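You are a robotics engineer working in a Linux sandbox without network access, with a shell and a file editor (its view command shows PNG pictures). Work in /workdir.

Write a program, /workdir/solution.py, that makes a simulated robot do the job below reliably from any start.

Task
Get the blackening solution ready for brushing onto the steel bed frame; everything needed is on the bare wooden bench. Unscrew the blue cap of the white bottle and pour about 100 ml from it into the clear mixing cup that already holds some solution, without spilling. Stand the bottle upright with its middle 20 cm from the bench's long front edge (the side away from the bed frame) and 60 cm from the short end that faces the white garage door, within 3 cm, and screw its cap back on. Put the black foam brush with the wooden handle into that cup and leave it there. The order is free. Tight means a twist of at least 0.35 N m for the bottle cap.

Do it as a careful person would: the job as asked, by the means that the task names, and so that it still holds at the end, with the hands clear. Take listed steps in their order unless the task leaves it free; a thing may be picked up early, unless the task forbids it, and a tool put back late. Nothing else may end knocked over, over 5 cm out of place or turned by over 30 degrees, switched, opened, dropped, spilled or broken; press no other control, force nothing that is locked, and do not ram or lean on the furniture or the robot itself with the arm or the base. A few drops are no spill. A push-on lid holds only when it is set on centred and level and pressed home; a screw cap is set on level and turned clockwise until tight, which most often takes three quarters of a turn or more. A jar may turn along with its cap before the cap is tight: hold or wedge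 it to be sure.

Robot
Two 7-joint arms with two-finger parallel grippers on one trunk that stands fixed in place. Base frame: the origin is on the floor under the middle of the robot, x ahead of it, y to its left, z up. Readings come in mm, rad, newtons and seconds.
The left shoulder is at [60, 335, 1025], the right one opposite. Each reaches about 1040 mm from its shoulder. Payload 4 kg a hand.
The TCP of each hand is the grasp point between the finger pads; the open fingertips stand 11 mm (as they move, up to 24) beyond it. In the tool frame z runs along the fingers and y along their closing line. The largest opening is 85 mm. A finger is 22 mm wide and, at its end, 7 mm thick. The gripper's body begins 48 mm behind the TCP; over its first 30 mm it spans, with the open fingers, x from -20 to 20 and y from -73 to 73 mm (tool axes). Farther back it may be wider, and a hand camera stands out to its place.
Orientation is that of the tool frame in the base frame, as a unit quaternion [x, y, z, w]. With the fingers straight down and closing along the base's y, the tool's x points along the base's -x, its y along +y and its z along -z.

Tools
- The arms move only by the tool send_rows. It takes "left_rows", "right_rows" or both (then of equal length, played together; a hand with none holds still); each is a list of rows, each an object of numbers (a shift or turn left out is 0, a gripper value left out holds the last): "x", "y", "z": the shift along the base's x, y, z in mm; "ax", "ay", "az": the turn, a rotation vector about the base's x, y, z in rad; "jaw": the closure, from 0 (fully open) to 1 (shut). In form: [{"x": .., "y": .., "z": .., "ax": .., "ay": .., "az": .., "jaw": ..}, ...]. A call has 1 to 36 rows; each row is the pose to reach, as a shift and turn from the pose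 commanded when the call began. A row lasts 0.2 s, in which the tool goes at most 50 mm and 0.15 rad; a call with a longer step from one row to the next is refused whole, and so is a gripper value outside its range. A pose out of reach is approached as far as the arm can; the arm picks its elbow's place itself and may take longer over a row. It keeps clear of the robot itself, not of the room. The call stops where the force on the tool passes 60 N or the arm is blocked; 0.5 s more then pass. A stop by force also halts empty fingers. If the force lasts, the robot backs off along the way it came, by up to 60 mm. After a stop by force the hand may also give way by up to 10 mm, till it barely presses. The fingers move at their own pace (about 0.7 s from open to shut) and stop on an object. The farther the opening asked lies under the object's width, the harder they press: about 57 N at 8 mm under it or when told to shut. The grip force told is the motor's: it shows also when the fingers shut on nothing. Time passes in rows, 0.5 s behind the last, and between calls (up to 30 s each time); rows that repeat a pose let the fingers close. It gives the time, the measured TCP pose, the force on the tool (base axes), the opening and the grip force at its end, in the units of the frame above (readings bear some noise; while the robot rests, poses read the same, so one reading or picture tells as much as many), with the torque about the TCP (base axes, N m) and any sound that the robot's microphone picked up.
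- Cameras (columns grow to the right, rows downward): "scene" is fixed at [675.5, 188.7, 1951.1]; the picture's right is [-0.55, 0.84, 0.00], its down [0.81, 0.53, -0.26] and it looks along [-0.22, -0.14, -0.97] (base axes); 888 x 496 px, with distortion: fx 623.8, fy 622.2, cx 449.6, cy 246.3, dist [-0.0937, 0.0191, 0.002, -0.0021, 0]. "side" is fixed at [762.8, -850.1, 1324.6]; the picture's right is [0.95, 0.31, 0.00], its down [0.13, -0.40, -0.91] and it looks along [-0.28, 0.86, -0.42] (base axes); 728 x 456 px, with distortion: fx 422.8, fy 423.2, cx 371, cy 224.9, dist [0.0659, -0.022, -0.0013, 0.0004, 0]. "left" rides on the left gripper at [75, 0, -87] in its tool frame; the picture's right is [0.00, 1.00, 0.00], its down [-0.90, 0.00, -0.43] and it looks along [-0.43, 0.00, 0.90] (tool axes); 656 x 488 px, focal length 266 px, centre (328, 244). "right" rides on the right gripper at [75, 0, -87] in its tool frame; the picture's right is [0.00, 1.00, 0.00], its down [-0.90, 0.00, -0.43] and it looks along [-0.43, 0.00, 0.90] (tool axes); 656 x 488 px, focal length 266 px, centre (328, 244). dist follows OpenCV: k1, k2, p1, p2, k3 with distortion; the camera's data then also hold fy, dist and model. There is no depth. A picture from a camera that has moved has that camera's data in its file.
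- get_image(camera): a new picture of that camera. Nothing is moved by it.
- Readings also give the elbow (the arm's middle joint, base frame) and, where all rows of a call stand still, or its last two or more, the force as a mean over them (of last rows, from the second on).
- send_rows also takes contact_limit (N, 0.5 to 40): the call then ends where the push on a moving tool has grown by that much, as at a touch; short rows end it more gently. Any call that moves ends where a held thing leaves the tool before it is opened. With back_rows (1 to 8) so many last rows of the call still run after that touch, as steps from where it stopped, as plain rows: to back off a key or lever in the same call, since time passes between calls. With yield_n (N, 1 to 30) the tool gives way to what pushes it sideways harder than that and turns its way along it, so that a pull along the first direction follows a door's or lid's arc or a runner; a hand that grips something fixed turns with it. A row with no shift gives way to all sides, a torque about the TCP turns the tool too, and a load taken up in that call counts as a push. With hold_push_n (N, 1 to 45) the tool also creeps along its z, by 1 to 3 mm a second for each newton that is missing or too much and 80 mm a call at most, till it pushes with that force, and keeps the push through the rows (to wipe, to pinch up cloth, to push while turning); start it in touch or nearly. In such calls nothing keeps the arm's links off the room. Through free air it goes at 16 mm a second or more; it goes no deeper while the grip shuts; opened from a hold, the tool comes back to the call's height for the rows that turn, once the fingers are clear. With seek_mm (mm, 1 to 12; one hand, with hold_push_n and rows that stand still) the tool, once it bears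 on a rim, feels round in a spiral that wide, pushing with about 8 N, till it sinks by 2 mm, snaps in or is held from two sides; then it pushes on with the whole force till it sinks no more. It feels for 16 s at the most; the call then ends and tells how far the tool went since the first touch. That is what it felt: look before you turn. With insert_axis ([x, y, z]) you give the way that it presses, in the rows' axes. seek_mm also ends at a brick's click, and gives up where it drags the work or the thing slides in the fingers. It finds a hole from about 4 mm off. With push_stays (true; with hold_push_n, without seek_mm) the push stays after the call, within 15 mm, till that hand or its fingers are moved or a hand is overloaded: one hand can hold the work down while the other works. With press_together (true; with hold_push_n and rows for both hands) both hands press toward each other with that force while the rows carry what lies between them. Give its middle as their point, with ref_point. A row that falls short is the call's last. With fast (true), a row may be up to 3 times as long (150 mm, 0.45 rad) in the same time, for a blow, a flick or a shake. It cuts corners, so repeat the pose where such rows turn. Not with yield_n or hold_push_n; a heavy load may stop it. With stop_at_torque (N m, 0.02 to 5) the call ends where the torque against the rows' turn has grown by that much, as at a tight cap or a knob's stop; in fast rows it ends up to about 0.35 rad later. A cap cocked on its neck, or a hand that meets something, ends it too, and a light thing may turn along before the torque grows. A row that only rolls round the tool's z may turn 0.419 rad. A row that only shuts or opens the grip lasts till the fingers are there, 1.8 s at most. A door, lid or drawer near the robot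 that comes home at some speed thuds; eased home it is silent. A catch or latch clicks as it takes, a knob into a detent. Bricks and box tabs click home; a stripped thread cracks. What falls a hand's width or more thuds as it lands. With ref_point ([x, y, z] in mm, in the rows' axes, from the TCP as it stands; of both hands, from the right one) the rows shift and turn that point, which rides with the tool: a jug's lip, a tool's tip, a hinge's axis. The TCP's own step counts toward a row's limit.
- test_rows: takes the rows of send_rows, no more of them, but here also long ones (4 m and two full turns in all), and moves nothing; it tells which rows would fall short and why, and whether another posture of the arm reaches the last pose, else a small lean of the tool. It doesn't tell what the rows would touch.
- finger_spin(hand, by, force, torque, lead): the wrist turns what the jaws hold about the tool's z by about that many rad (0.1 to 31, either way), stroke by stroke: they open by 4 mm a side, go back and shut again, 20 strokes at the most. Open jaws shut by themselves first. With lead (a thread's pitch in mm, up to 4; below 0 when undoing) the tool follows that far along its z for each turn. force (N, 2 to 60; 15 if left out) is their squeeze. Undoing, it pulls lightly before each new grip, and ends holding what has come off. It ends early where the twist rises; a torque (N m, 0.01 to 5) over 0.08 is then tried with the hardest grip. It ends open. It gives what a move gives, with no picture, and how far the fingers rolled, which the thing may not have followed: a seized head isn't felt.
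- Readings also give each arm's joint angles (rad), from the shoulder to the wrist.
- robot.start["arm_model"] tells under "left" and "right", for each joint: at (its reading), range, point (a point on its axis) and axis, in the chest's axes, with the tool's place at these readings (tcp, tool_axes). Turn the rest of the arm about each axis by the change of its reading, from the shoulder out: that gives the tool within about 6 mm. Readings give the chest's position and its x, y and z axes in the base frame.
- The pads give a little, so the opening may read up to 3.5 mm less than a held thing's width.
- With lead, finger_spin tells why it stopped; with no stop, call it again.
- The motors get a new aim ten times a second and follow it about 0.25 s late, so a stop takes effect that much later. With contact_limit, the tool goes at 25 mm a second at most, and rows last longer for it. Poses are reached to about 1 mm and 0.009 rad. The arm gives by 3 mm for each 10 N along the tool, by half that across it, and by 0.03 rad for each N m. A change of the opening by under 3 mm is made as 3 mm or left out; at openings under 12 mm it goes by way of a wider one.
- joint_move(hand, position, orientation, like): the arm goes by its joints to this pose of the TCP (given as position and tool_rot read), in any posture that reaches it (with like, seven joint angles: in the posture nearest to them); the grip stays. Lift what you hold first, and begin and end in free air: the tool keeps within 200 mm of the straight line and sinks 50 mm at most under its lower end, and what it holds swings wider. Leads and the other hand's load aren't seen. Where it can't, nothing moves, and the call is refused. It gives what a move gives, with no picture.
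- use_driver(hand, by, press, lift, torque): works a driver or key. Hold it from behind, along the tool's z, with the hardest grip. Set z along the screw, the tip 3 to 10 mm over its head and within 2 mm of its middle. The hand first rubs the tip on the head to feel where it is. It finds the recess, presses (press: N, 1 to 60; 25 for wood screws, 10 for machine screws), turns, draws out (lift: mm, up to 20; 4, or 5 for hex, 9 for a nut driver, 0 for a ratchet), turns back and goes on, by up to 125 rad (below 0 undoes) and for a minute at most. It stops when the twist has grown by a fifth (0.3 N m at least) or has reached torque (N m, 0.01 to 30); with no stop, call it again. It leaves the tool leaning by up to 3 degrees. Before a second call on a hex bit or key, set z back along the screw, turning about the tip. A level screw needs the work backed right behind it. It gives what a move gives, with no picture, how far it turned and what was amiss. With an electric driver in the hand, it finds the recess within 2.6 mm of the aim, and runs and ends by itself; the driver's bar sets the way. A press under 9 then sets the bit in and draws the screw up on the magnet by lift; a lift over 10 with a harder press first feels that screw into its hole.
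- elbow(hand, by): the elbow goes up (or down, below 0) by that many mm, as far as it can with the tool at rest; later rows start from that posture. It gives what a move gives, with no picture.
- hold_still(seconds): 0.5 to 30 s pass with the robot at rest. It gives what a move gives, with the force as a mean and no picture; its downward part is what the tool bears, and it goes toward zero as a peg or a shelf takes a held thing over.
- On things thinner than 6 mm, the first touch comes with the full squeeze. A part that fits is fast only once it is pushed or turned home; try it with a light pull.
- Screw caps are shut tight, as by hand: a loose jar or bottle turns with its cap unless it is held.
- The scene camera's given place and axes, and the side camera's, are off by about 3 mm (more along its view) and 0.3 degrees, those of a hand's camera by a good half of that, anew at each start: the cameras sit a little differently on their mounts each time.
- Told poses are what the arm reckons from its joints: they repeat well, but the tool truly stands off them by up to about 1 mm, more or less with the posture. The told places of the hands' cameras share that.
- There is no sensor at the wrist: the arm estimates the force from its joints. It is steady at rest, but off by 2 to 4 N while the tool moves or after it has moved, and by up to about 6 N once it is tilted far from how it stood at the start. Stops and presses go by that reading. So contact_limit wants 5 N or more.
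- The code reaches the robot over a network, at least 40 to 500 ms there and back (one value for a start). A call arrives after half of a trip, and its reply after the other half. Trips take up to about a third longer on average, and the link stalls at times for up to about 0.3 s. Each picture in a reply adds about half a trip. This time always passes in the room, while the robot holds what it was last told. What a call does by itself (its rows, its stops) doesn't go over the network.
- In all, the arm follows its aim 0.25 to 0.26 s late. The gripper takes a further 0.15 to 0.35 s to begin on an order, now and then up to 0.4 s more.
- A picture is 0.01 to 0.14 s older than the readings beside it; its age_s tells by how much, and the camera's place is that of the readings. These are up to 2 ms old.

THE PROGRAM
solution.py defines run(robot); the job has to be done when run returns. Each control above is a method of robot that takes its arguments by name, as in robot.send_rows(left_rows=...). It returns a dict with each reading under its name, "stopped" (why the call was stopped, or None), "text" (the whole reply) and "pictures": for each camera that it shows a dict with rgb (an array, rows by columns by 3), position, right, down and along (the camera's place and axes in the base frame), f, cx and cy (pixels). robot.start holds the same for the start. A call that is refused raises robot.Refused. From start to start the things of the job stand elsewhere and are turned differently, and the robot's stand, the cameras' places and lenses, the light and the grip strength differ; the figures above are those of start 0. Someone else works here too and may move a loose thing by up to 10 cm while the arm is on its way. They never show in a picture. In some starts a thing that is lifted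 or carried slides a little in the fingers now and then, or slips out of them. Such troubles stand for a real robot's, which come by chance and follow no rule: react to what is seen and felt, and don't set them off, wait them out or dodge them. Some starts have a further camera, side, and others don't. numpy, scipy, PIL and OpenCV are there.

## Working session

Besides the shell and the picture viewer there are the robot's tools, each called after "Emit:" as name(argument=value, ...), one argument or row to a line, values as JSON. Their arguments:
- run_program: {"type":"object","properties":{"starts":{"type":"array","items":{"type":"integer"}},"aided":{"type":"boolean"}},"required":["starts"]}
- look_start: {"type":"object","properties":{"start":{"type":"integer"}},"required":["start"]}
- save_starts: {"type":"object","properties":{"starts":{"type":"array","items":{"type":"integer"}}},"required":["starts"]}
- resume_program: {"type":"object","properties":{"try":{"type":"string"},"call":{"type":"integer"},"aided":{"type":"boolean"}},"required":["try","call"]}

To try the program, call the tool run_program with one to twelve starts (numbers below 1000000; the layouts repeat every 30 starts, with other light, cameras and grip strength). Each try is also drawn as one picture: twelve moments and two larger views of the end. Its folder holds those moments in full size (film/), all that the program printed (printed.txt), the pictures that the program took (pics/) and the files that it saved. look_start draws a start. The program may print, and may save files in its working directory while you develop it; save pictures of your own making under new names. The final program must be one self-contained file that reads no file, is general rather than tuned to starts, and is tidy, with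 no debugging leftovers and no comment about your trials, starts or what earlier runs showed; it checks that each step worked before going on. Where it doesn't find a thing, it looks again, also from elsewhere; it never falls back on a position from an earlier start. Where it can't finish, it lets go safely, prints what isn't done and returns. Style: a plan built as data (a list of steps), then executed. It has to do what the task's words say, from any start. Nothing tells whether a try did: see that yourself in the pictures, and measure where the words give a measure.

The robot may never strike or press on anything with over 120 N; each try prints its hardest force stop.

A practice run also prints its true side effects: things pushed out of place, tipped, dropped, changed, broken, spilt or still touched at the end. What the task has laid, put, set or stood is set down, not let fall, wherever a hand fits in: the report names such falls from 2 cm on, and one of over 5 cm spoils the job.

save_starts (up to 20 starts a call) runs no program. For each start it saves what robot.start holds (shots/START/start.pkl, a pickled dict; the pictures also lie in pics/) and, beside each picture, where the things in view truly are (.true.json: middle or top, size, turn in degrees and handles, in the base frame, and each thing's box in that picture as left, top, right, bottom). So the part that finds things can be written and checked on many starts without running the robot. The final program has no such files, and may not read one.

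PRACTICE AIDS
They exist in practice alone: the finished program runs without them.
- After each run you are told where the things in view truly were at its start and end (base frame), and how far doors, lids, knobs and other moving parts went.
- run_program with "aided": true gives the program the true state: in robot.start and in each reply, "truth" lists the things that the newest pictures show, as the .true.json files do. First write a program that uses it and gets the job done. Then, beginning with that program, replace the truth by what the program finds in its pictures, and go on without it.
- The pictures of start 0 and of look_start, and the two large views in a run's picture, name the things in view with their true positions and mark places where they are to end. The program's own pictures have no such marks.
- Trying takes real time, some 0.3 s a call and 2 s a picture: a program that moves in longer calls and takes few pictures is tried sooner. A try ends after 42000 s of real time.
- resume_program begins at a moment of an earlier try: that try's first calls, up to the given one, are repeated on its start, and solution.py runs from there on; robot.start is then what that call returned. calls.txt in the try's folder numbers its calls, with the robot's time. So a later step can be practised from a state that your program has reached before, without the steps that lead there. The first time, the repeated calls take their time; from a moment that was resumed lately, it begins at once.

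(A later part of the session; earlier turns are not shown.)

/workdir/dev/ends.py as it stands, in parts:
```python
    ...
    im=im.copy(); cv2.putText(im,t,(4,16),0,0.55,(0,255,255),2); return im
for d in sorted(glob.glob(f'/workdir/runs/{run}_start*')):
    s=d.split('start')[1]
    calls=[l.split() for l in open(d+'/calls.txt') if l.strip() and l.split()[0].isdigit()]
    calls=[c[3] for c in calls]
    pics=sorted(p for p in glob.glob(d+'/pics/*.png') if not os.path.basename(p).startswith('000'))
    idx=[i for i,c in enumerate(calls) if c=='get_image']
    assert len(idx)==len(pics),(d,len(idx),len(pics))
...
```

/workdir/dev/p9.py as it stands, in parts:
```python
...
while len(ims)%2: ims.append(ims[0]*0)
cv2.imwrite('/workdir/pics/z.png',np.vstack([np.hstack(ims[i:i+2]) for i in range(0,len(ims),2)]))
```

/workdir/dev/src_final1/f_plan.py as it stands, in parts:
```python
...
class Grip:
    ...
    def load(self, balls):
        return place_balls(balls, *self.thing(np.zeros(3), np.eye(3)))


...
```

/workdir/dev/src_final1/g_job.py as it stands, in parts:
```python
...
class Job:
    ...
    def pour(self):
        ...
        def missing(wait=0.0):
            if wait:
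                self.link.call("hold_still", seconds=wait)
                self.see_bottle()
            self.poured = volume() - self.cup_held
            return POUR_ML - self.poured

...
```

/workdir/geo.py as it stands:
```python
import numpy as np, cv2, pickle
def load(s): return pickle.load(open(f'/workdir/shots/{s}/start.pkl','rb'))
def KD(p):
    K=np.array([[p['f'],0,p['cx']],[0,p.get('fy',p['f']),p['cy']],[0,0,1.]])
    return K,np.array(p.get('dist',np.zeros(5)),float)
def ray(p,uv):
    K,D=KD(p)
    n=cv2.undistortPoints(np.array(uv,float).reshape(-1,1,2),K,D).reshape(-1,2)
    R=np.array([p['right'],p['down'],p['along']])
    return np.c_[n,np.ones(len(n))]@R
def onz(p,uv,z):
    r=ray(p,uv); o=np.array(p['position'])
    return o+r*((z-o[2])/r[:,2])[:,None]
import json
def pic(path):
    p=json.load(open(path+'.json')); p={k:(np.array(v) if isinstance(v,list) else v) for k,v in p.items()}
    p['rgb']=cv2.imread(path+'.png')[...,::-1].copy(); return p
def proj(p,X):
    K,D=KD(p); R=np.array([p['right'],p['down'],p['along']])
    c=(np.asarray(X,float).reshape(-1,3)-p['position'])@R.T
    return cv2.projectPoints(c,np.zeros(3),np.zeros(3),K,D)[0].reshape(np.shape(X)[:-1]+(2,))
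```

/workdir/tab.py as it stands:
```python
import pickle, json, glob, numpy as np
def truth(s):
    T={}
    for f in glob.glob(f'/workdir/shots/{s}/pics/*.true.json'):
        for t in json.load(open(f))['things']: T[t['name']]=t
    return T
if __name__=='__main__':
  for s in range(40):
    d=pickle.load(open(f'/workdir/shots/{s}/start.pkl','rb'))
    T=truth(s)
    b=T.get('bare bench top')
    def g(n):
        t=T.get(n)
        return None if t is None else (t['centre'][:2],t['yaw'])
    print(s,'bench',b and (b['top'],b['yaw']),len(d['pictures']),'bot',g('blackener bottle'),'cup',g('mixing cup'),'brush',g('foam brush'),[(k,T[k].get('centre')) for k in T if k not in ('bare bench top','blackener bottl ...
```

View /workdir/pics/z222a.png

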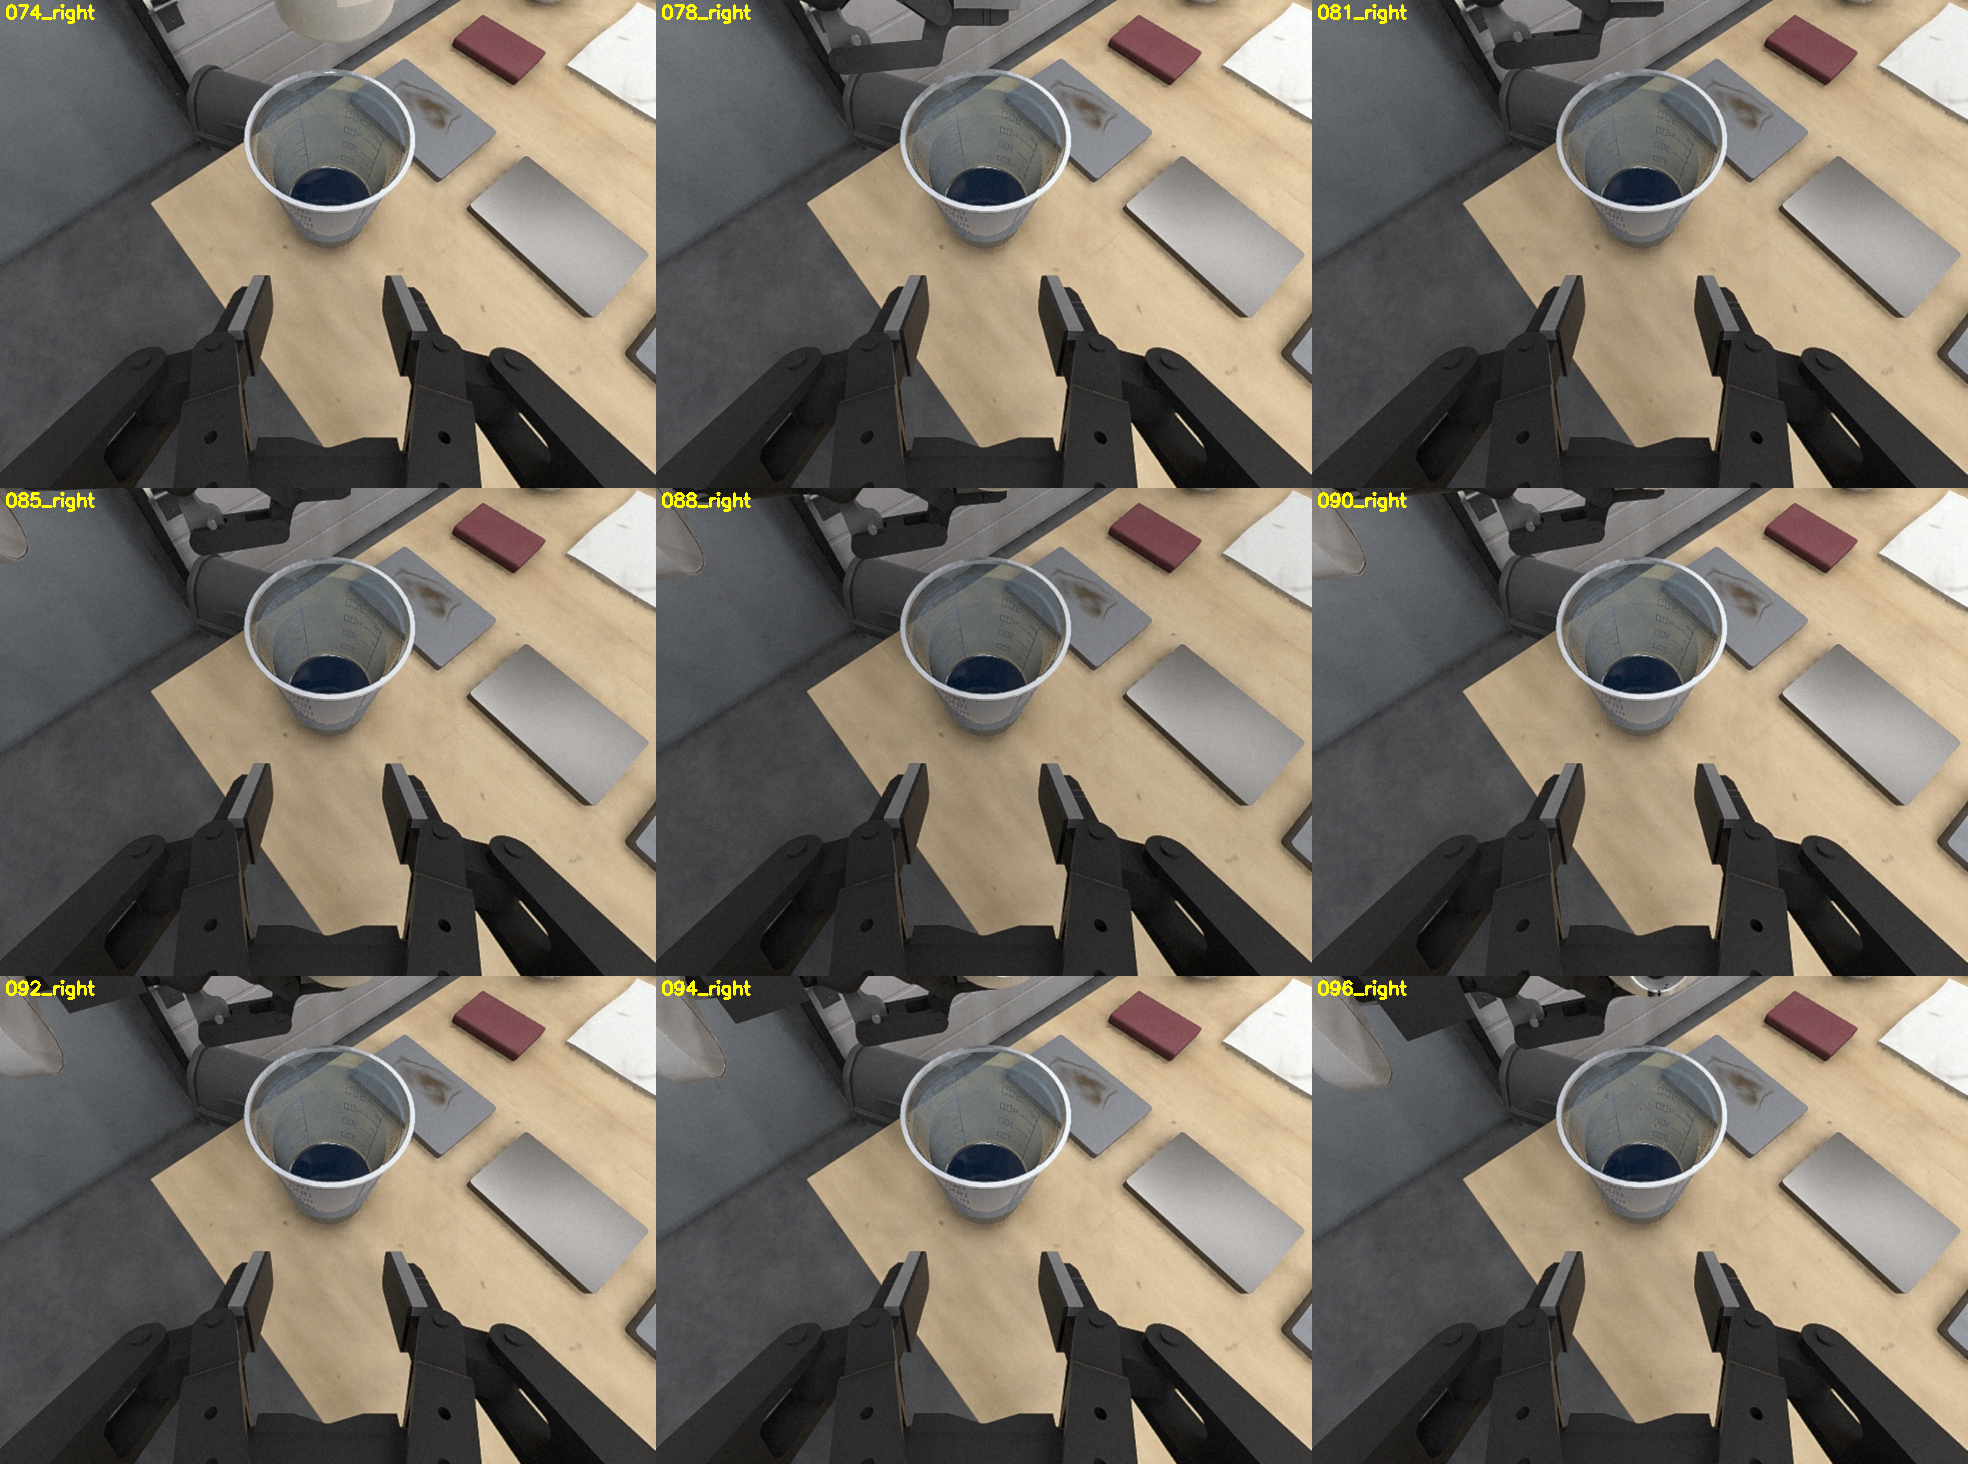

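View /workdir/pics/z227.png

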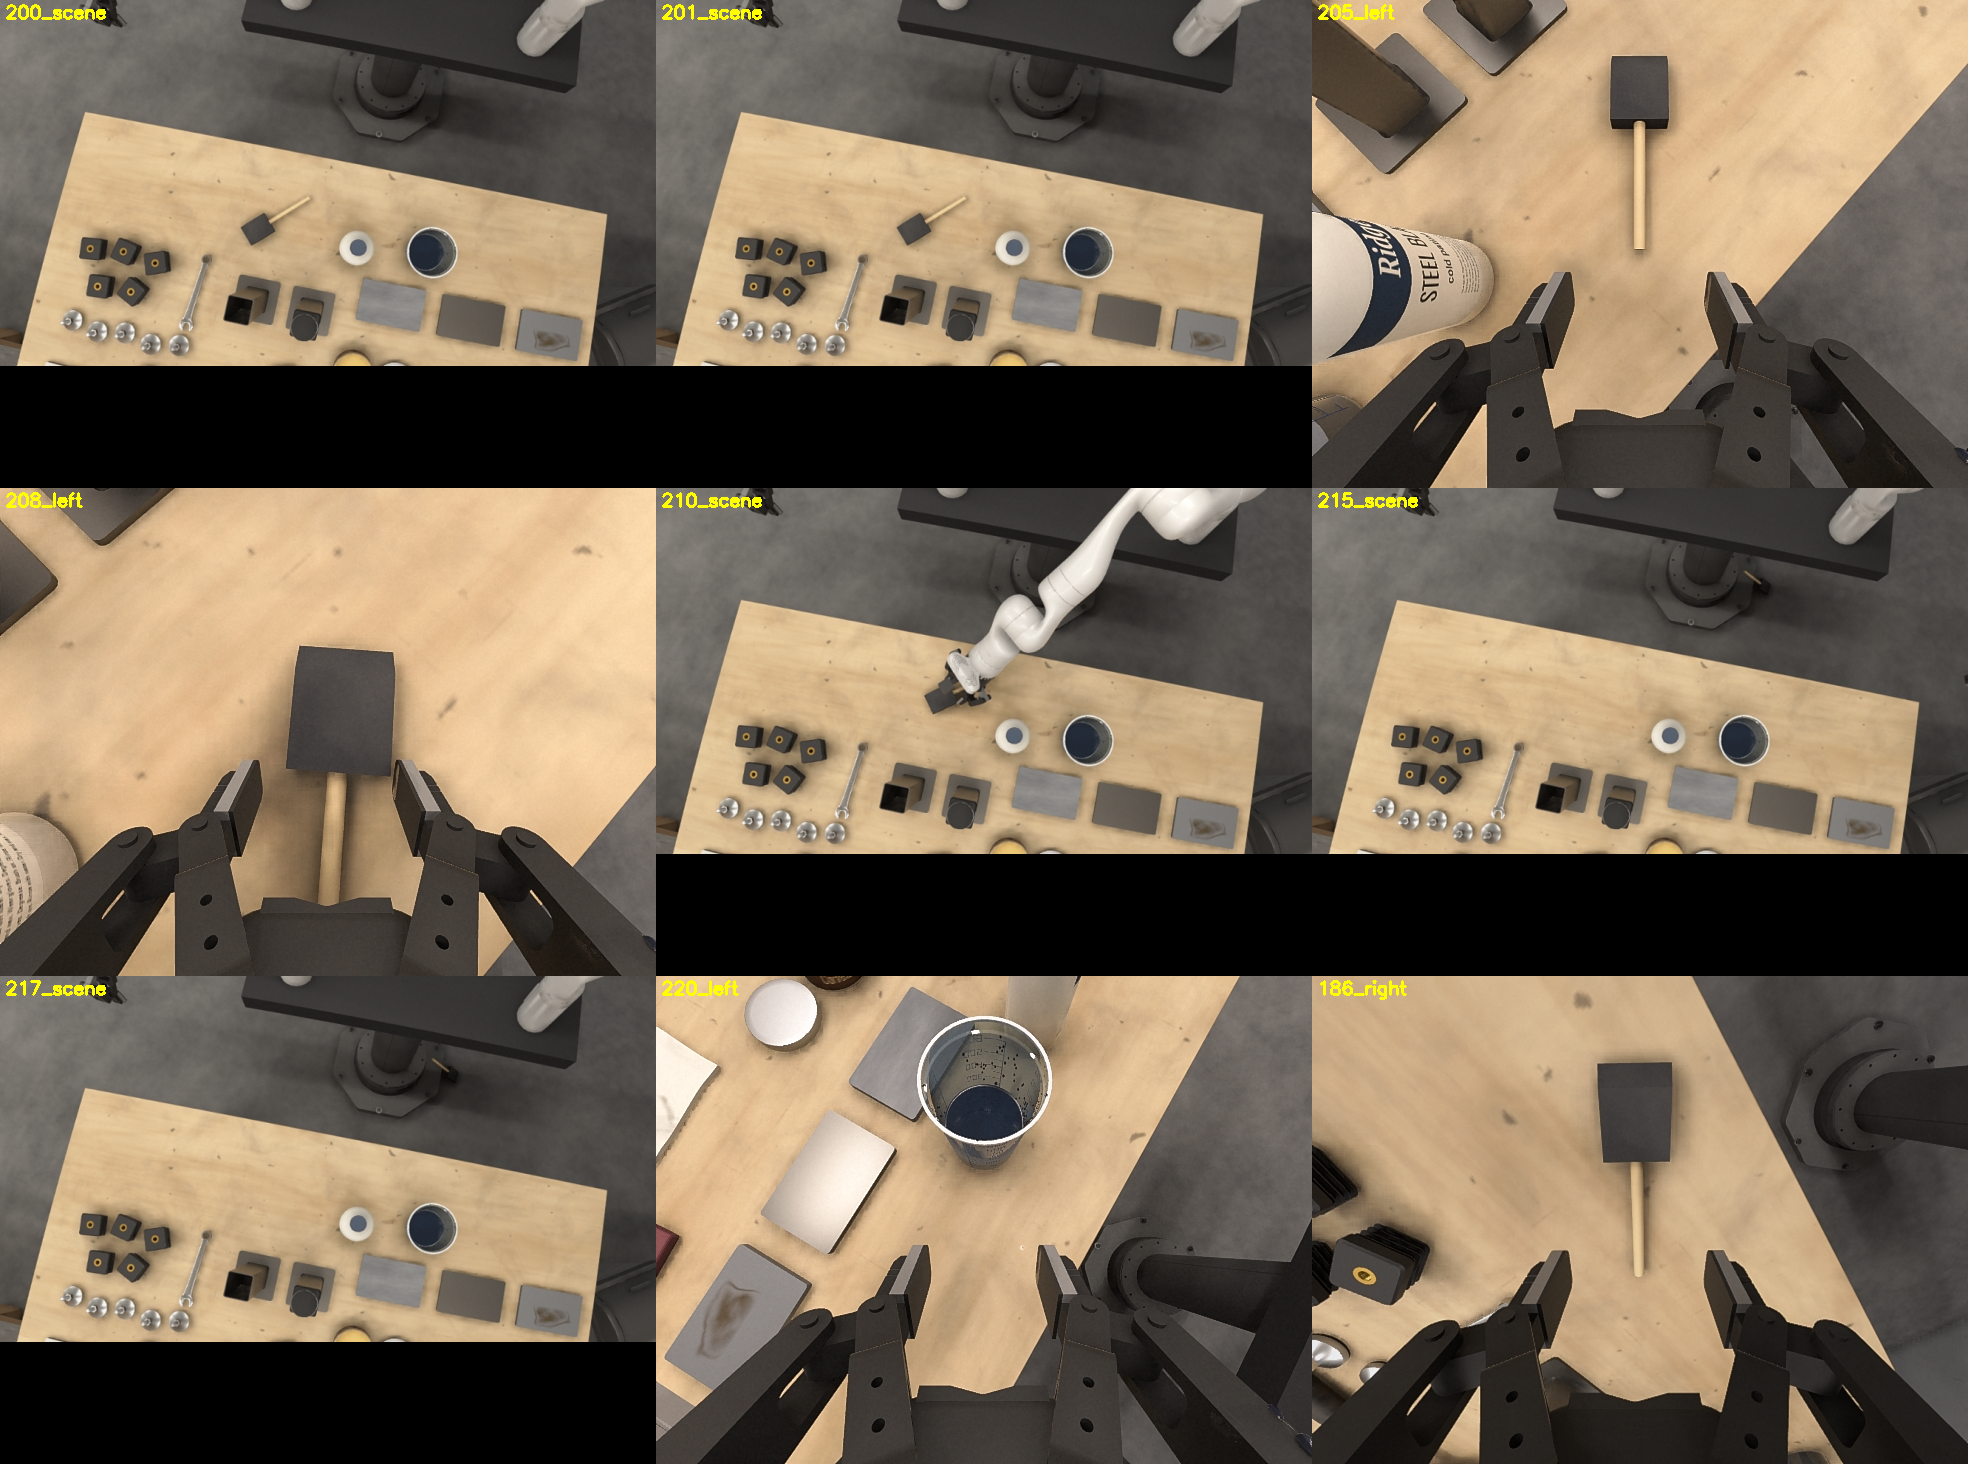

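```bash
cd /workdir && cat dev/lib.py | head -80; cat runs/028_start227/pics/208_left.json; ls runs/028_start227/pics | grep -v "png\|json"
```

```text
import sys, glob, json, pickle, time; sys.path.insert(0,'/workdir')
_src=''.join(open(f).read() for f in sorted(glob.glob('/workdir/src/*.py')))
open('/tmp/all.py','w').write(_src)
exec(compile(_src,'/tmp/all.py','exec'))
from geo import load, pic
from tab import truth
np.set_printoptions(precision=2,suppress=True,linewidth=170)
{"position": [634.2, -204.4, 942.8], "right": [-0.7153, -0.6989, 0.0], "down": [-0.6942, 0.7104, -0.116], "along": [0.081, -0.083, -0.9932], "f": 265.5, "cx": 328.0, "cy": 244.0, "age_s": 0.032}
```

View /workdir/pics/z222b.png

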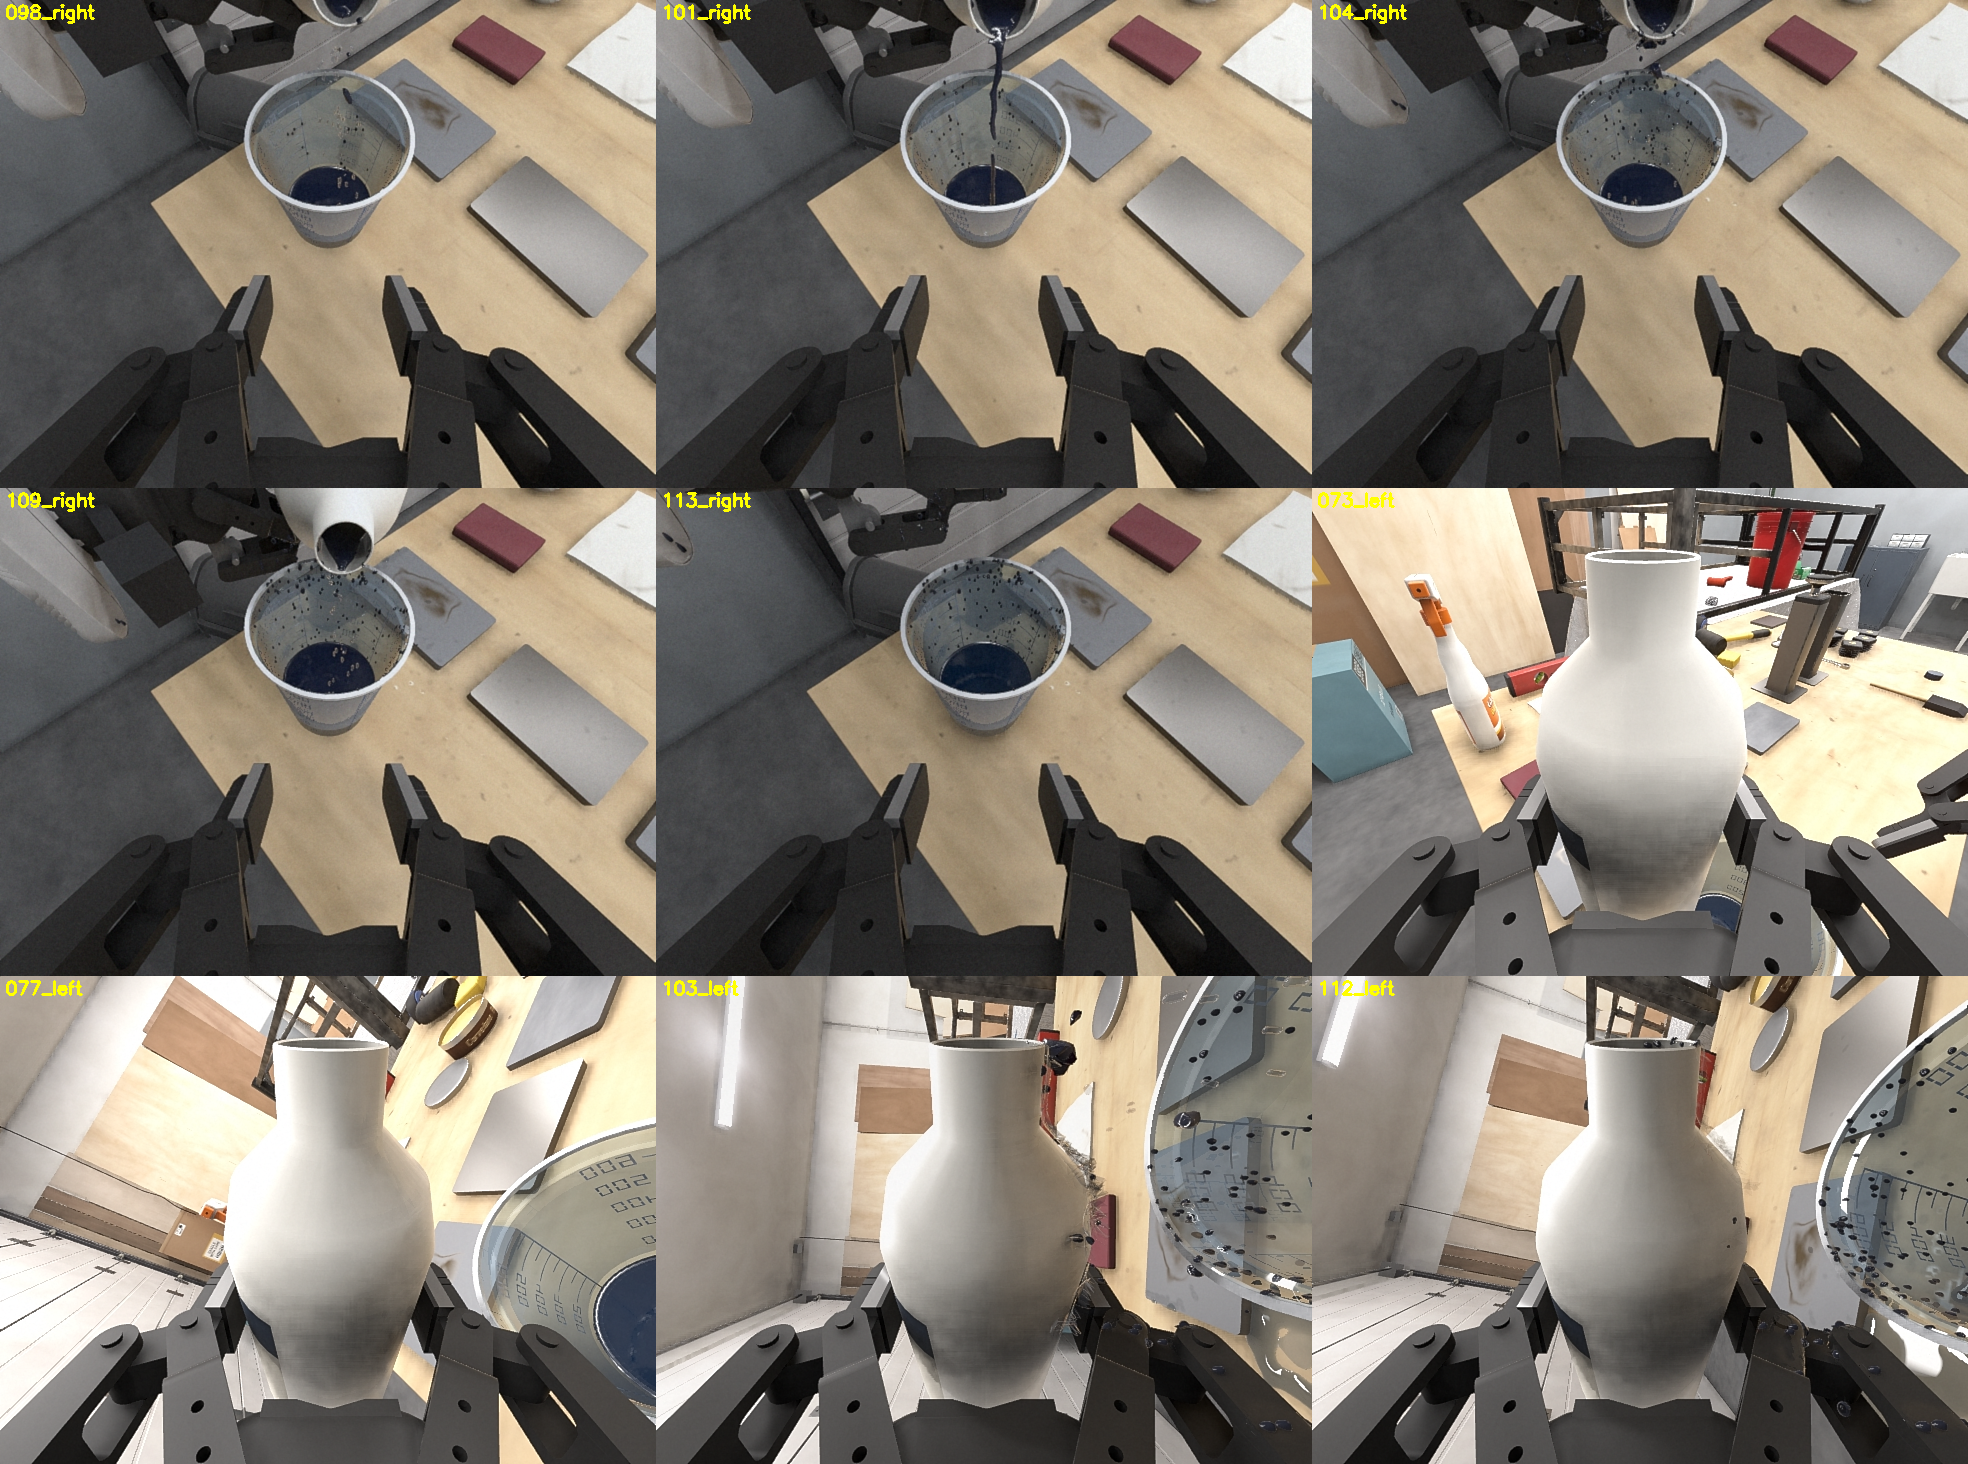

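```bash
cd /workdir; cat dev/pours.py; grep -n "dbg" src/g_job.py | cut -c1-200
```

```text
import sys,re,glob
for pat in sys.argv[1:]:
  for f in sorted(glob.glob('/workdir/runs/%s_start*/notes.txt'%pat)):
    rows=[tuple(map(float,m)) for m in re.findall(r't ([\d.]+) tilt ([\d.]+) holds (\d+) level [\d.]+ clear [\d.]+ cup [\d.]+ ml (-?\d+)',open(f).read())]
    if not rows: continue
    k=next((i for i,r in enumerate(rows) if i>1 and r[3]>3),0)
    print(f.split('/')[3],'held %d |'%rows[0][3],' '.join('%+.1fs %d:%d'%(r[0]-rows[k][0],r[2],r[3]) for r in rows[k:]))
56:        note("t %.0f" % self.link.readings["clock"], name, "close" if close else "far", pose, "%.2f" % value)  #dbg
101:            if known is not None: note("MOVED", name, known, pose)  #dbg
129:        note("bench", bench.corner, bench.yaw)  #dbg
203:        note("held", slide, "%.2f" % value, wears_cap(view, *pose(slide)), self.left.width)  #dbg
241:        note("set down", self.bottle_place())  #dbg
252:        note("work cost here %.2f" % cost, place)  #dbg
257:        note("work spot", place)  #dbg
297:        note("top", found, "%.2f" % value, xy)  #dbg
327:        note("cap in hand", shift, "%.2f" % value, self.right.width)  #dbg
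335:        note("spin", how, self.right.p, self.right.width, self.right.read("joint angles"), text[text.find("fingers rolled"):].replace("\n", " | "))  #dbg
344:        note("cap seen at", foot - on_bench(place), "%.2f" % value)  #dbg
373:            note("cap laid", right.p)  #dbg
413:        self.left.view()  #dbg
415:        note("seek", right.p, right.read("force"), reply["stopped"], reply["text"][-200:].replace("\n", " | "))  #dbg
417:        note("sunk %.1f" % (BENCH_TOP + on_rim + slide[2] - right.p[2]))  #dbg
505:            note("t %.1f tilt %.1f holds %.0f level %.2f clear %.2f cup %.2f" % (self.link.readings["clock"], np.degrees(tilt()), retained(tilt()), *find_level(view, cup), rim_score(view, cup)), "
551:        volume()  #dbg
578:        note("brush near", pose, "%.2f" % value)  #dbg
588:        note("between the fingers %.2f" % value, hand.p - p)  #dbg
593:        note("brush width", hand.width, hand.p)  #dbg
610:        note("brush in hand", slide, "%.2f" % value)  #dbg
628:            note("brush laid", middle)  #dbg
636:        note("bare at cup %.2f" % bare)  #dbg
692:        note("re-centre", over - hand.p, turn_vector(R @ hand.R.T))  #dbg
696:            note("lowered", hand.p - inside, hand.width)  #dbg
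704:        hand.view()  #dbg
708:        hand.view()  #dbg
749:        left.view(); right.view(); self.overview()  #dbg
789:            note("t %.0f" % job.link.readings["clock"], "=====", step.what)  #dbg
796:            note("TROUBLE", trouble)  #dbg
812:    note("t %.0f" % job.link.readings["clock"], "END poured %.0f" % job.poured)  #dbg
```

```bash
cd /workdir && cat > dev/drib.py <<'E'
"""drib.py K RUN...: the left picture after the K-th hold_still of each start -> pics/z.png"""
import sys, glob, os, cv2, json, numpy as np
K=int(sys.argv[1]); ims=[]
for run in sys.argv[2:]:
  for d in sorted(glob.glob(f'/workdir/runs/{run}_start*')):
    s=d.split('start')[1]
    rows=[l.split() for l in open(d+'/calls.txt') if l.strip() and l.split()[0].isdigit()]
    calls=[c[3] for c in rows]
    pics=sorted(p for p in glob.glob(d+'/pics/*.png') if not os.path.basename(p).startswith('000'))
    idx=[i for i,c in enumerate(calls) if c=='get_image']
    holds=[i for i,c in enumerate(calls) if c=='hold_still']
    if len(holds)<=K: continue
    p=[p for i,p in zip(idx,pics) if i>holds[K] and 'left' in p][0]
    j=json.load(open(p[:-3]+'json'))
    x=-0.903*np.array(j['down'])-0.429*np.array(j['along']); z=-0.429*np.array(j['down'])+0.903*np.array(j['along'])
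    axis=np.cos(np.radians(13))*x-np.sin(np.radians(13))*z
    tilt=np.degrees(np.arccos(axis[2])); side=j['right'][2]<0
    im=cv2.imread(p)
    if not side: im=im[:,::-1]
    im=im[30:430,330:570].copy()
    cv2.putText(im,'%s %.1f'%(s,tilt),(4,18),0,0.65,(0,0,255),2); ims.append(im)
while len(ims)%8: ims.append(np.zeros_like(ims[0]))
cv2.imwrite('/workdir/pics/z.png',np.vstack([np.hstack(ims[i:i+8]) for i in range(0,len(ims),8)]))
E
python dev/drib.py 0 027 028; cp pics/z.png pics/z0.png; python dev/drib.py 1 027 028; cp pics/z.png pics/z1.png; python dev/pours.py 025
```

```text
025_start81 held 107 | +0.0s 193:10 +2.5s 194:20 +10.8s 99:116 +17.1s 372:97 +22.4s 531:97
025_start82 held 117 | +0.0s 196:12 +2.4s 198:7 +12.5s 95:94 +18.7s 364:84 +32.4s 353:97 +37.6s 531:95
025_start83 held 116 | +0.0s 171:24 +2.7s 171:20 +11.8s 75:119 +18.8s 344:108 +24.6s 531:108
025_start84 held 120 | +0.0s 247:7 +2.3s 247:8 +10.5s 142:91 +16.5s 413:86 +29.7s 398:103 +34.4s 531:103
025_start85 held 116 | +0.0s 247:14 +3.3s 247:15 +14.9s 149:76 +22.7s 114:121 +30.9s 388:110 +37.3s 531:109
025_start86 held 115 | +0.0s 222:10 +3.0s 222:26 +12.1s 137:106 +19.6s 402:100 +25.4s 531:99
025_start87 held 118 | +0.0s 283:6 +1.6s 252:8 +4.2s 251:19 +15.3s 151:114 +22.2s 414:111 +27.6s 531:110
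025_start88 held 110 | +0.0s 162:4 +1.1s 141:9 +3.3s 141:37 +10.7s 65:127 +16.5s 329:114 +21.2s 531:114
025_start89 held 113 | +0.0s 276:8 +3.1s 276:19 +12.0s 183:71 +18.9s 141:120 +26.2s 409:108 +31.9s 531:107
025_start90 held 119 | +0.0s 196:11 +3.0s 196:20 +12.1s 104:105 +19.5s 377:99 +25.6s 531:96
025_start91 held 118 | +0.0s 196:15 +3.0s 196:32 +12.1s 117:108 +19.4s 382:105 +25.4s 531:107
025_start92 held 117 | +0.0s 168:7 +1.3s 137:22 +3.5s 137:51 +10.3s 80:128 +16.1s 343:109 +20.9s 531:110
```

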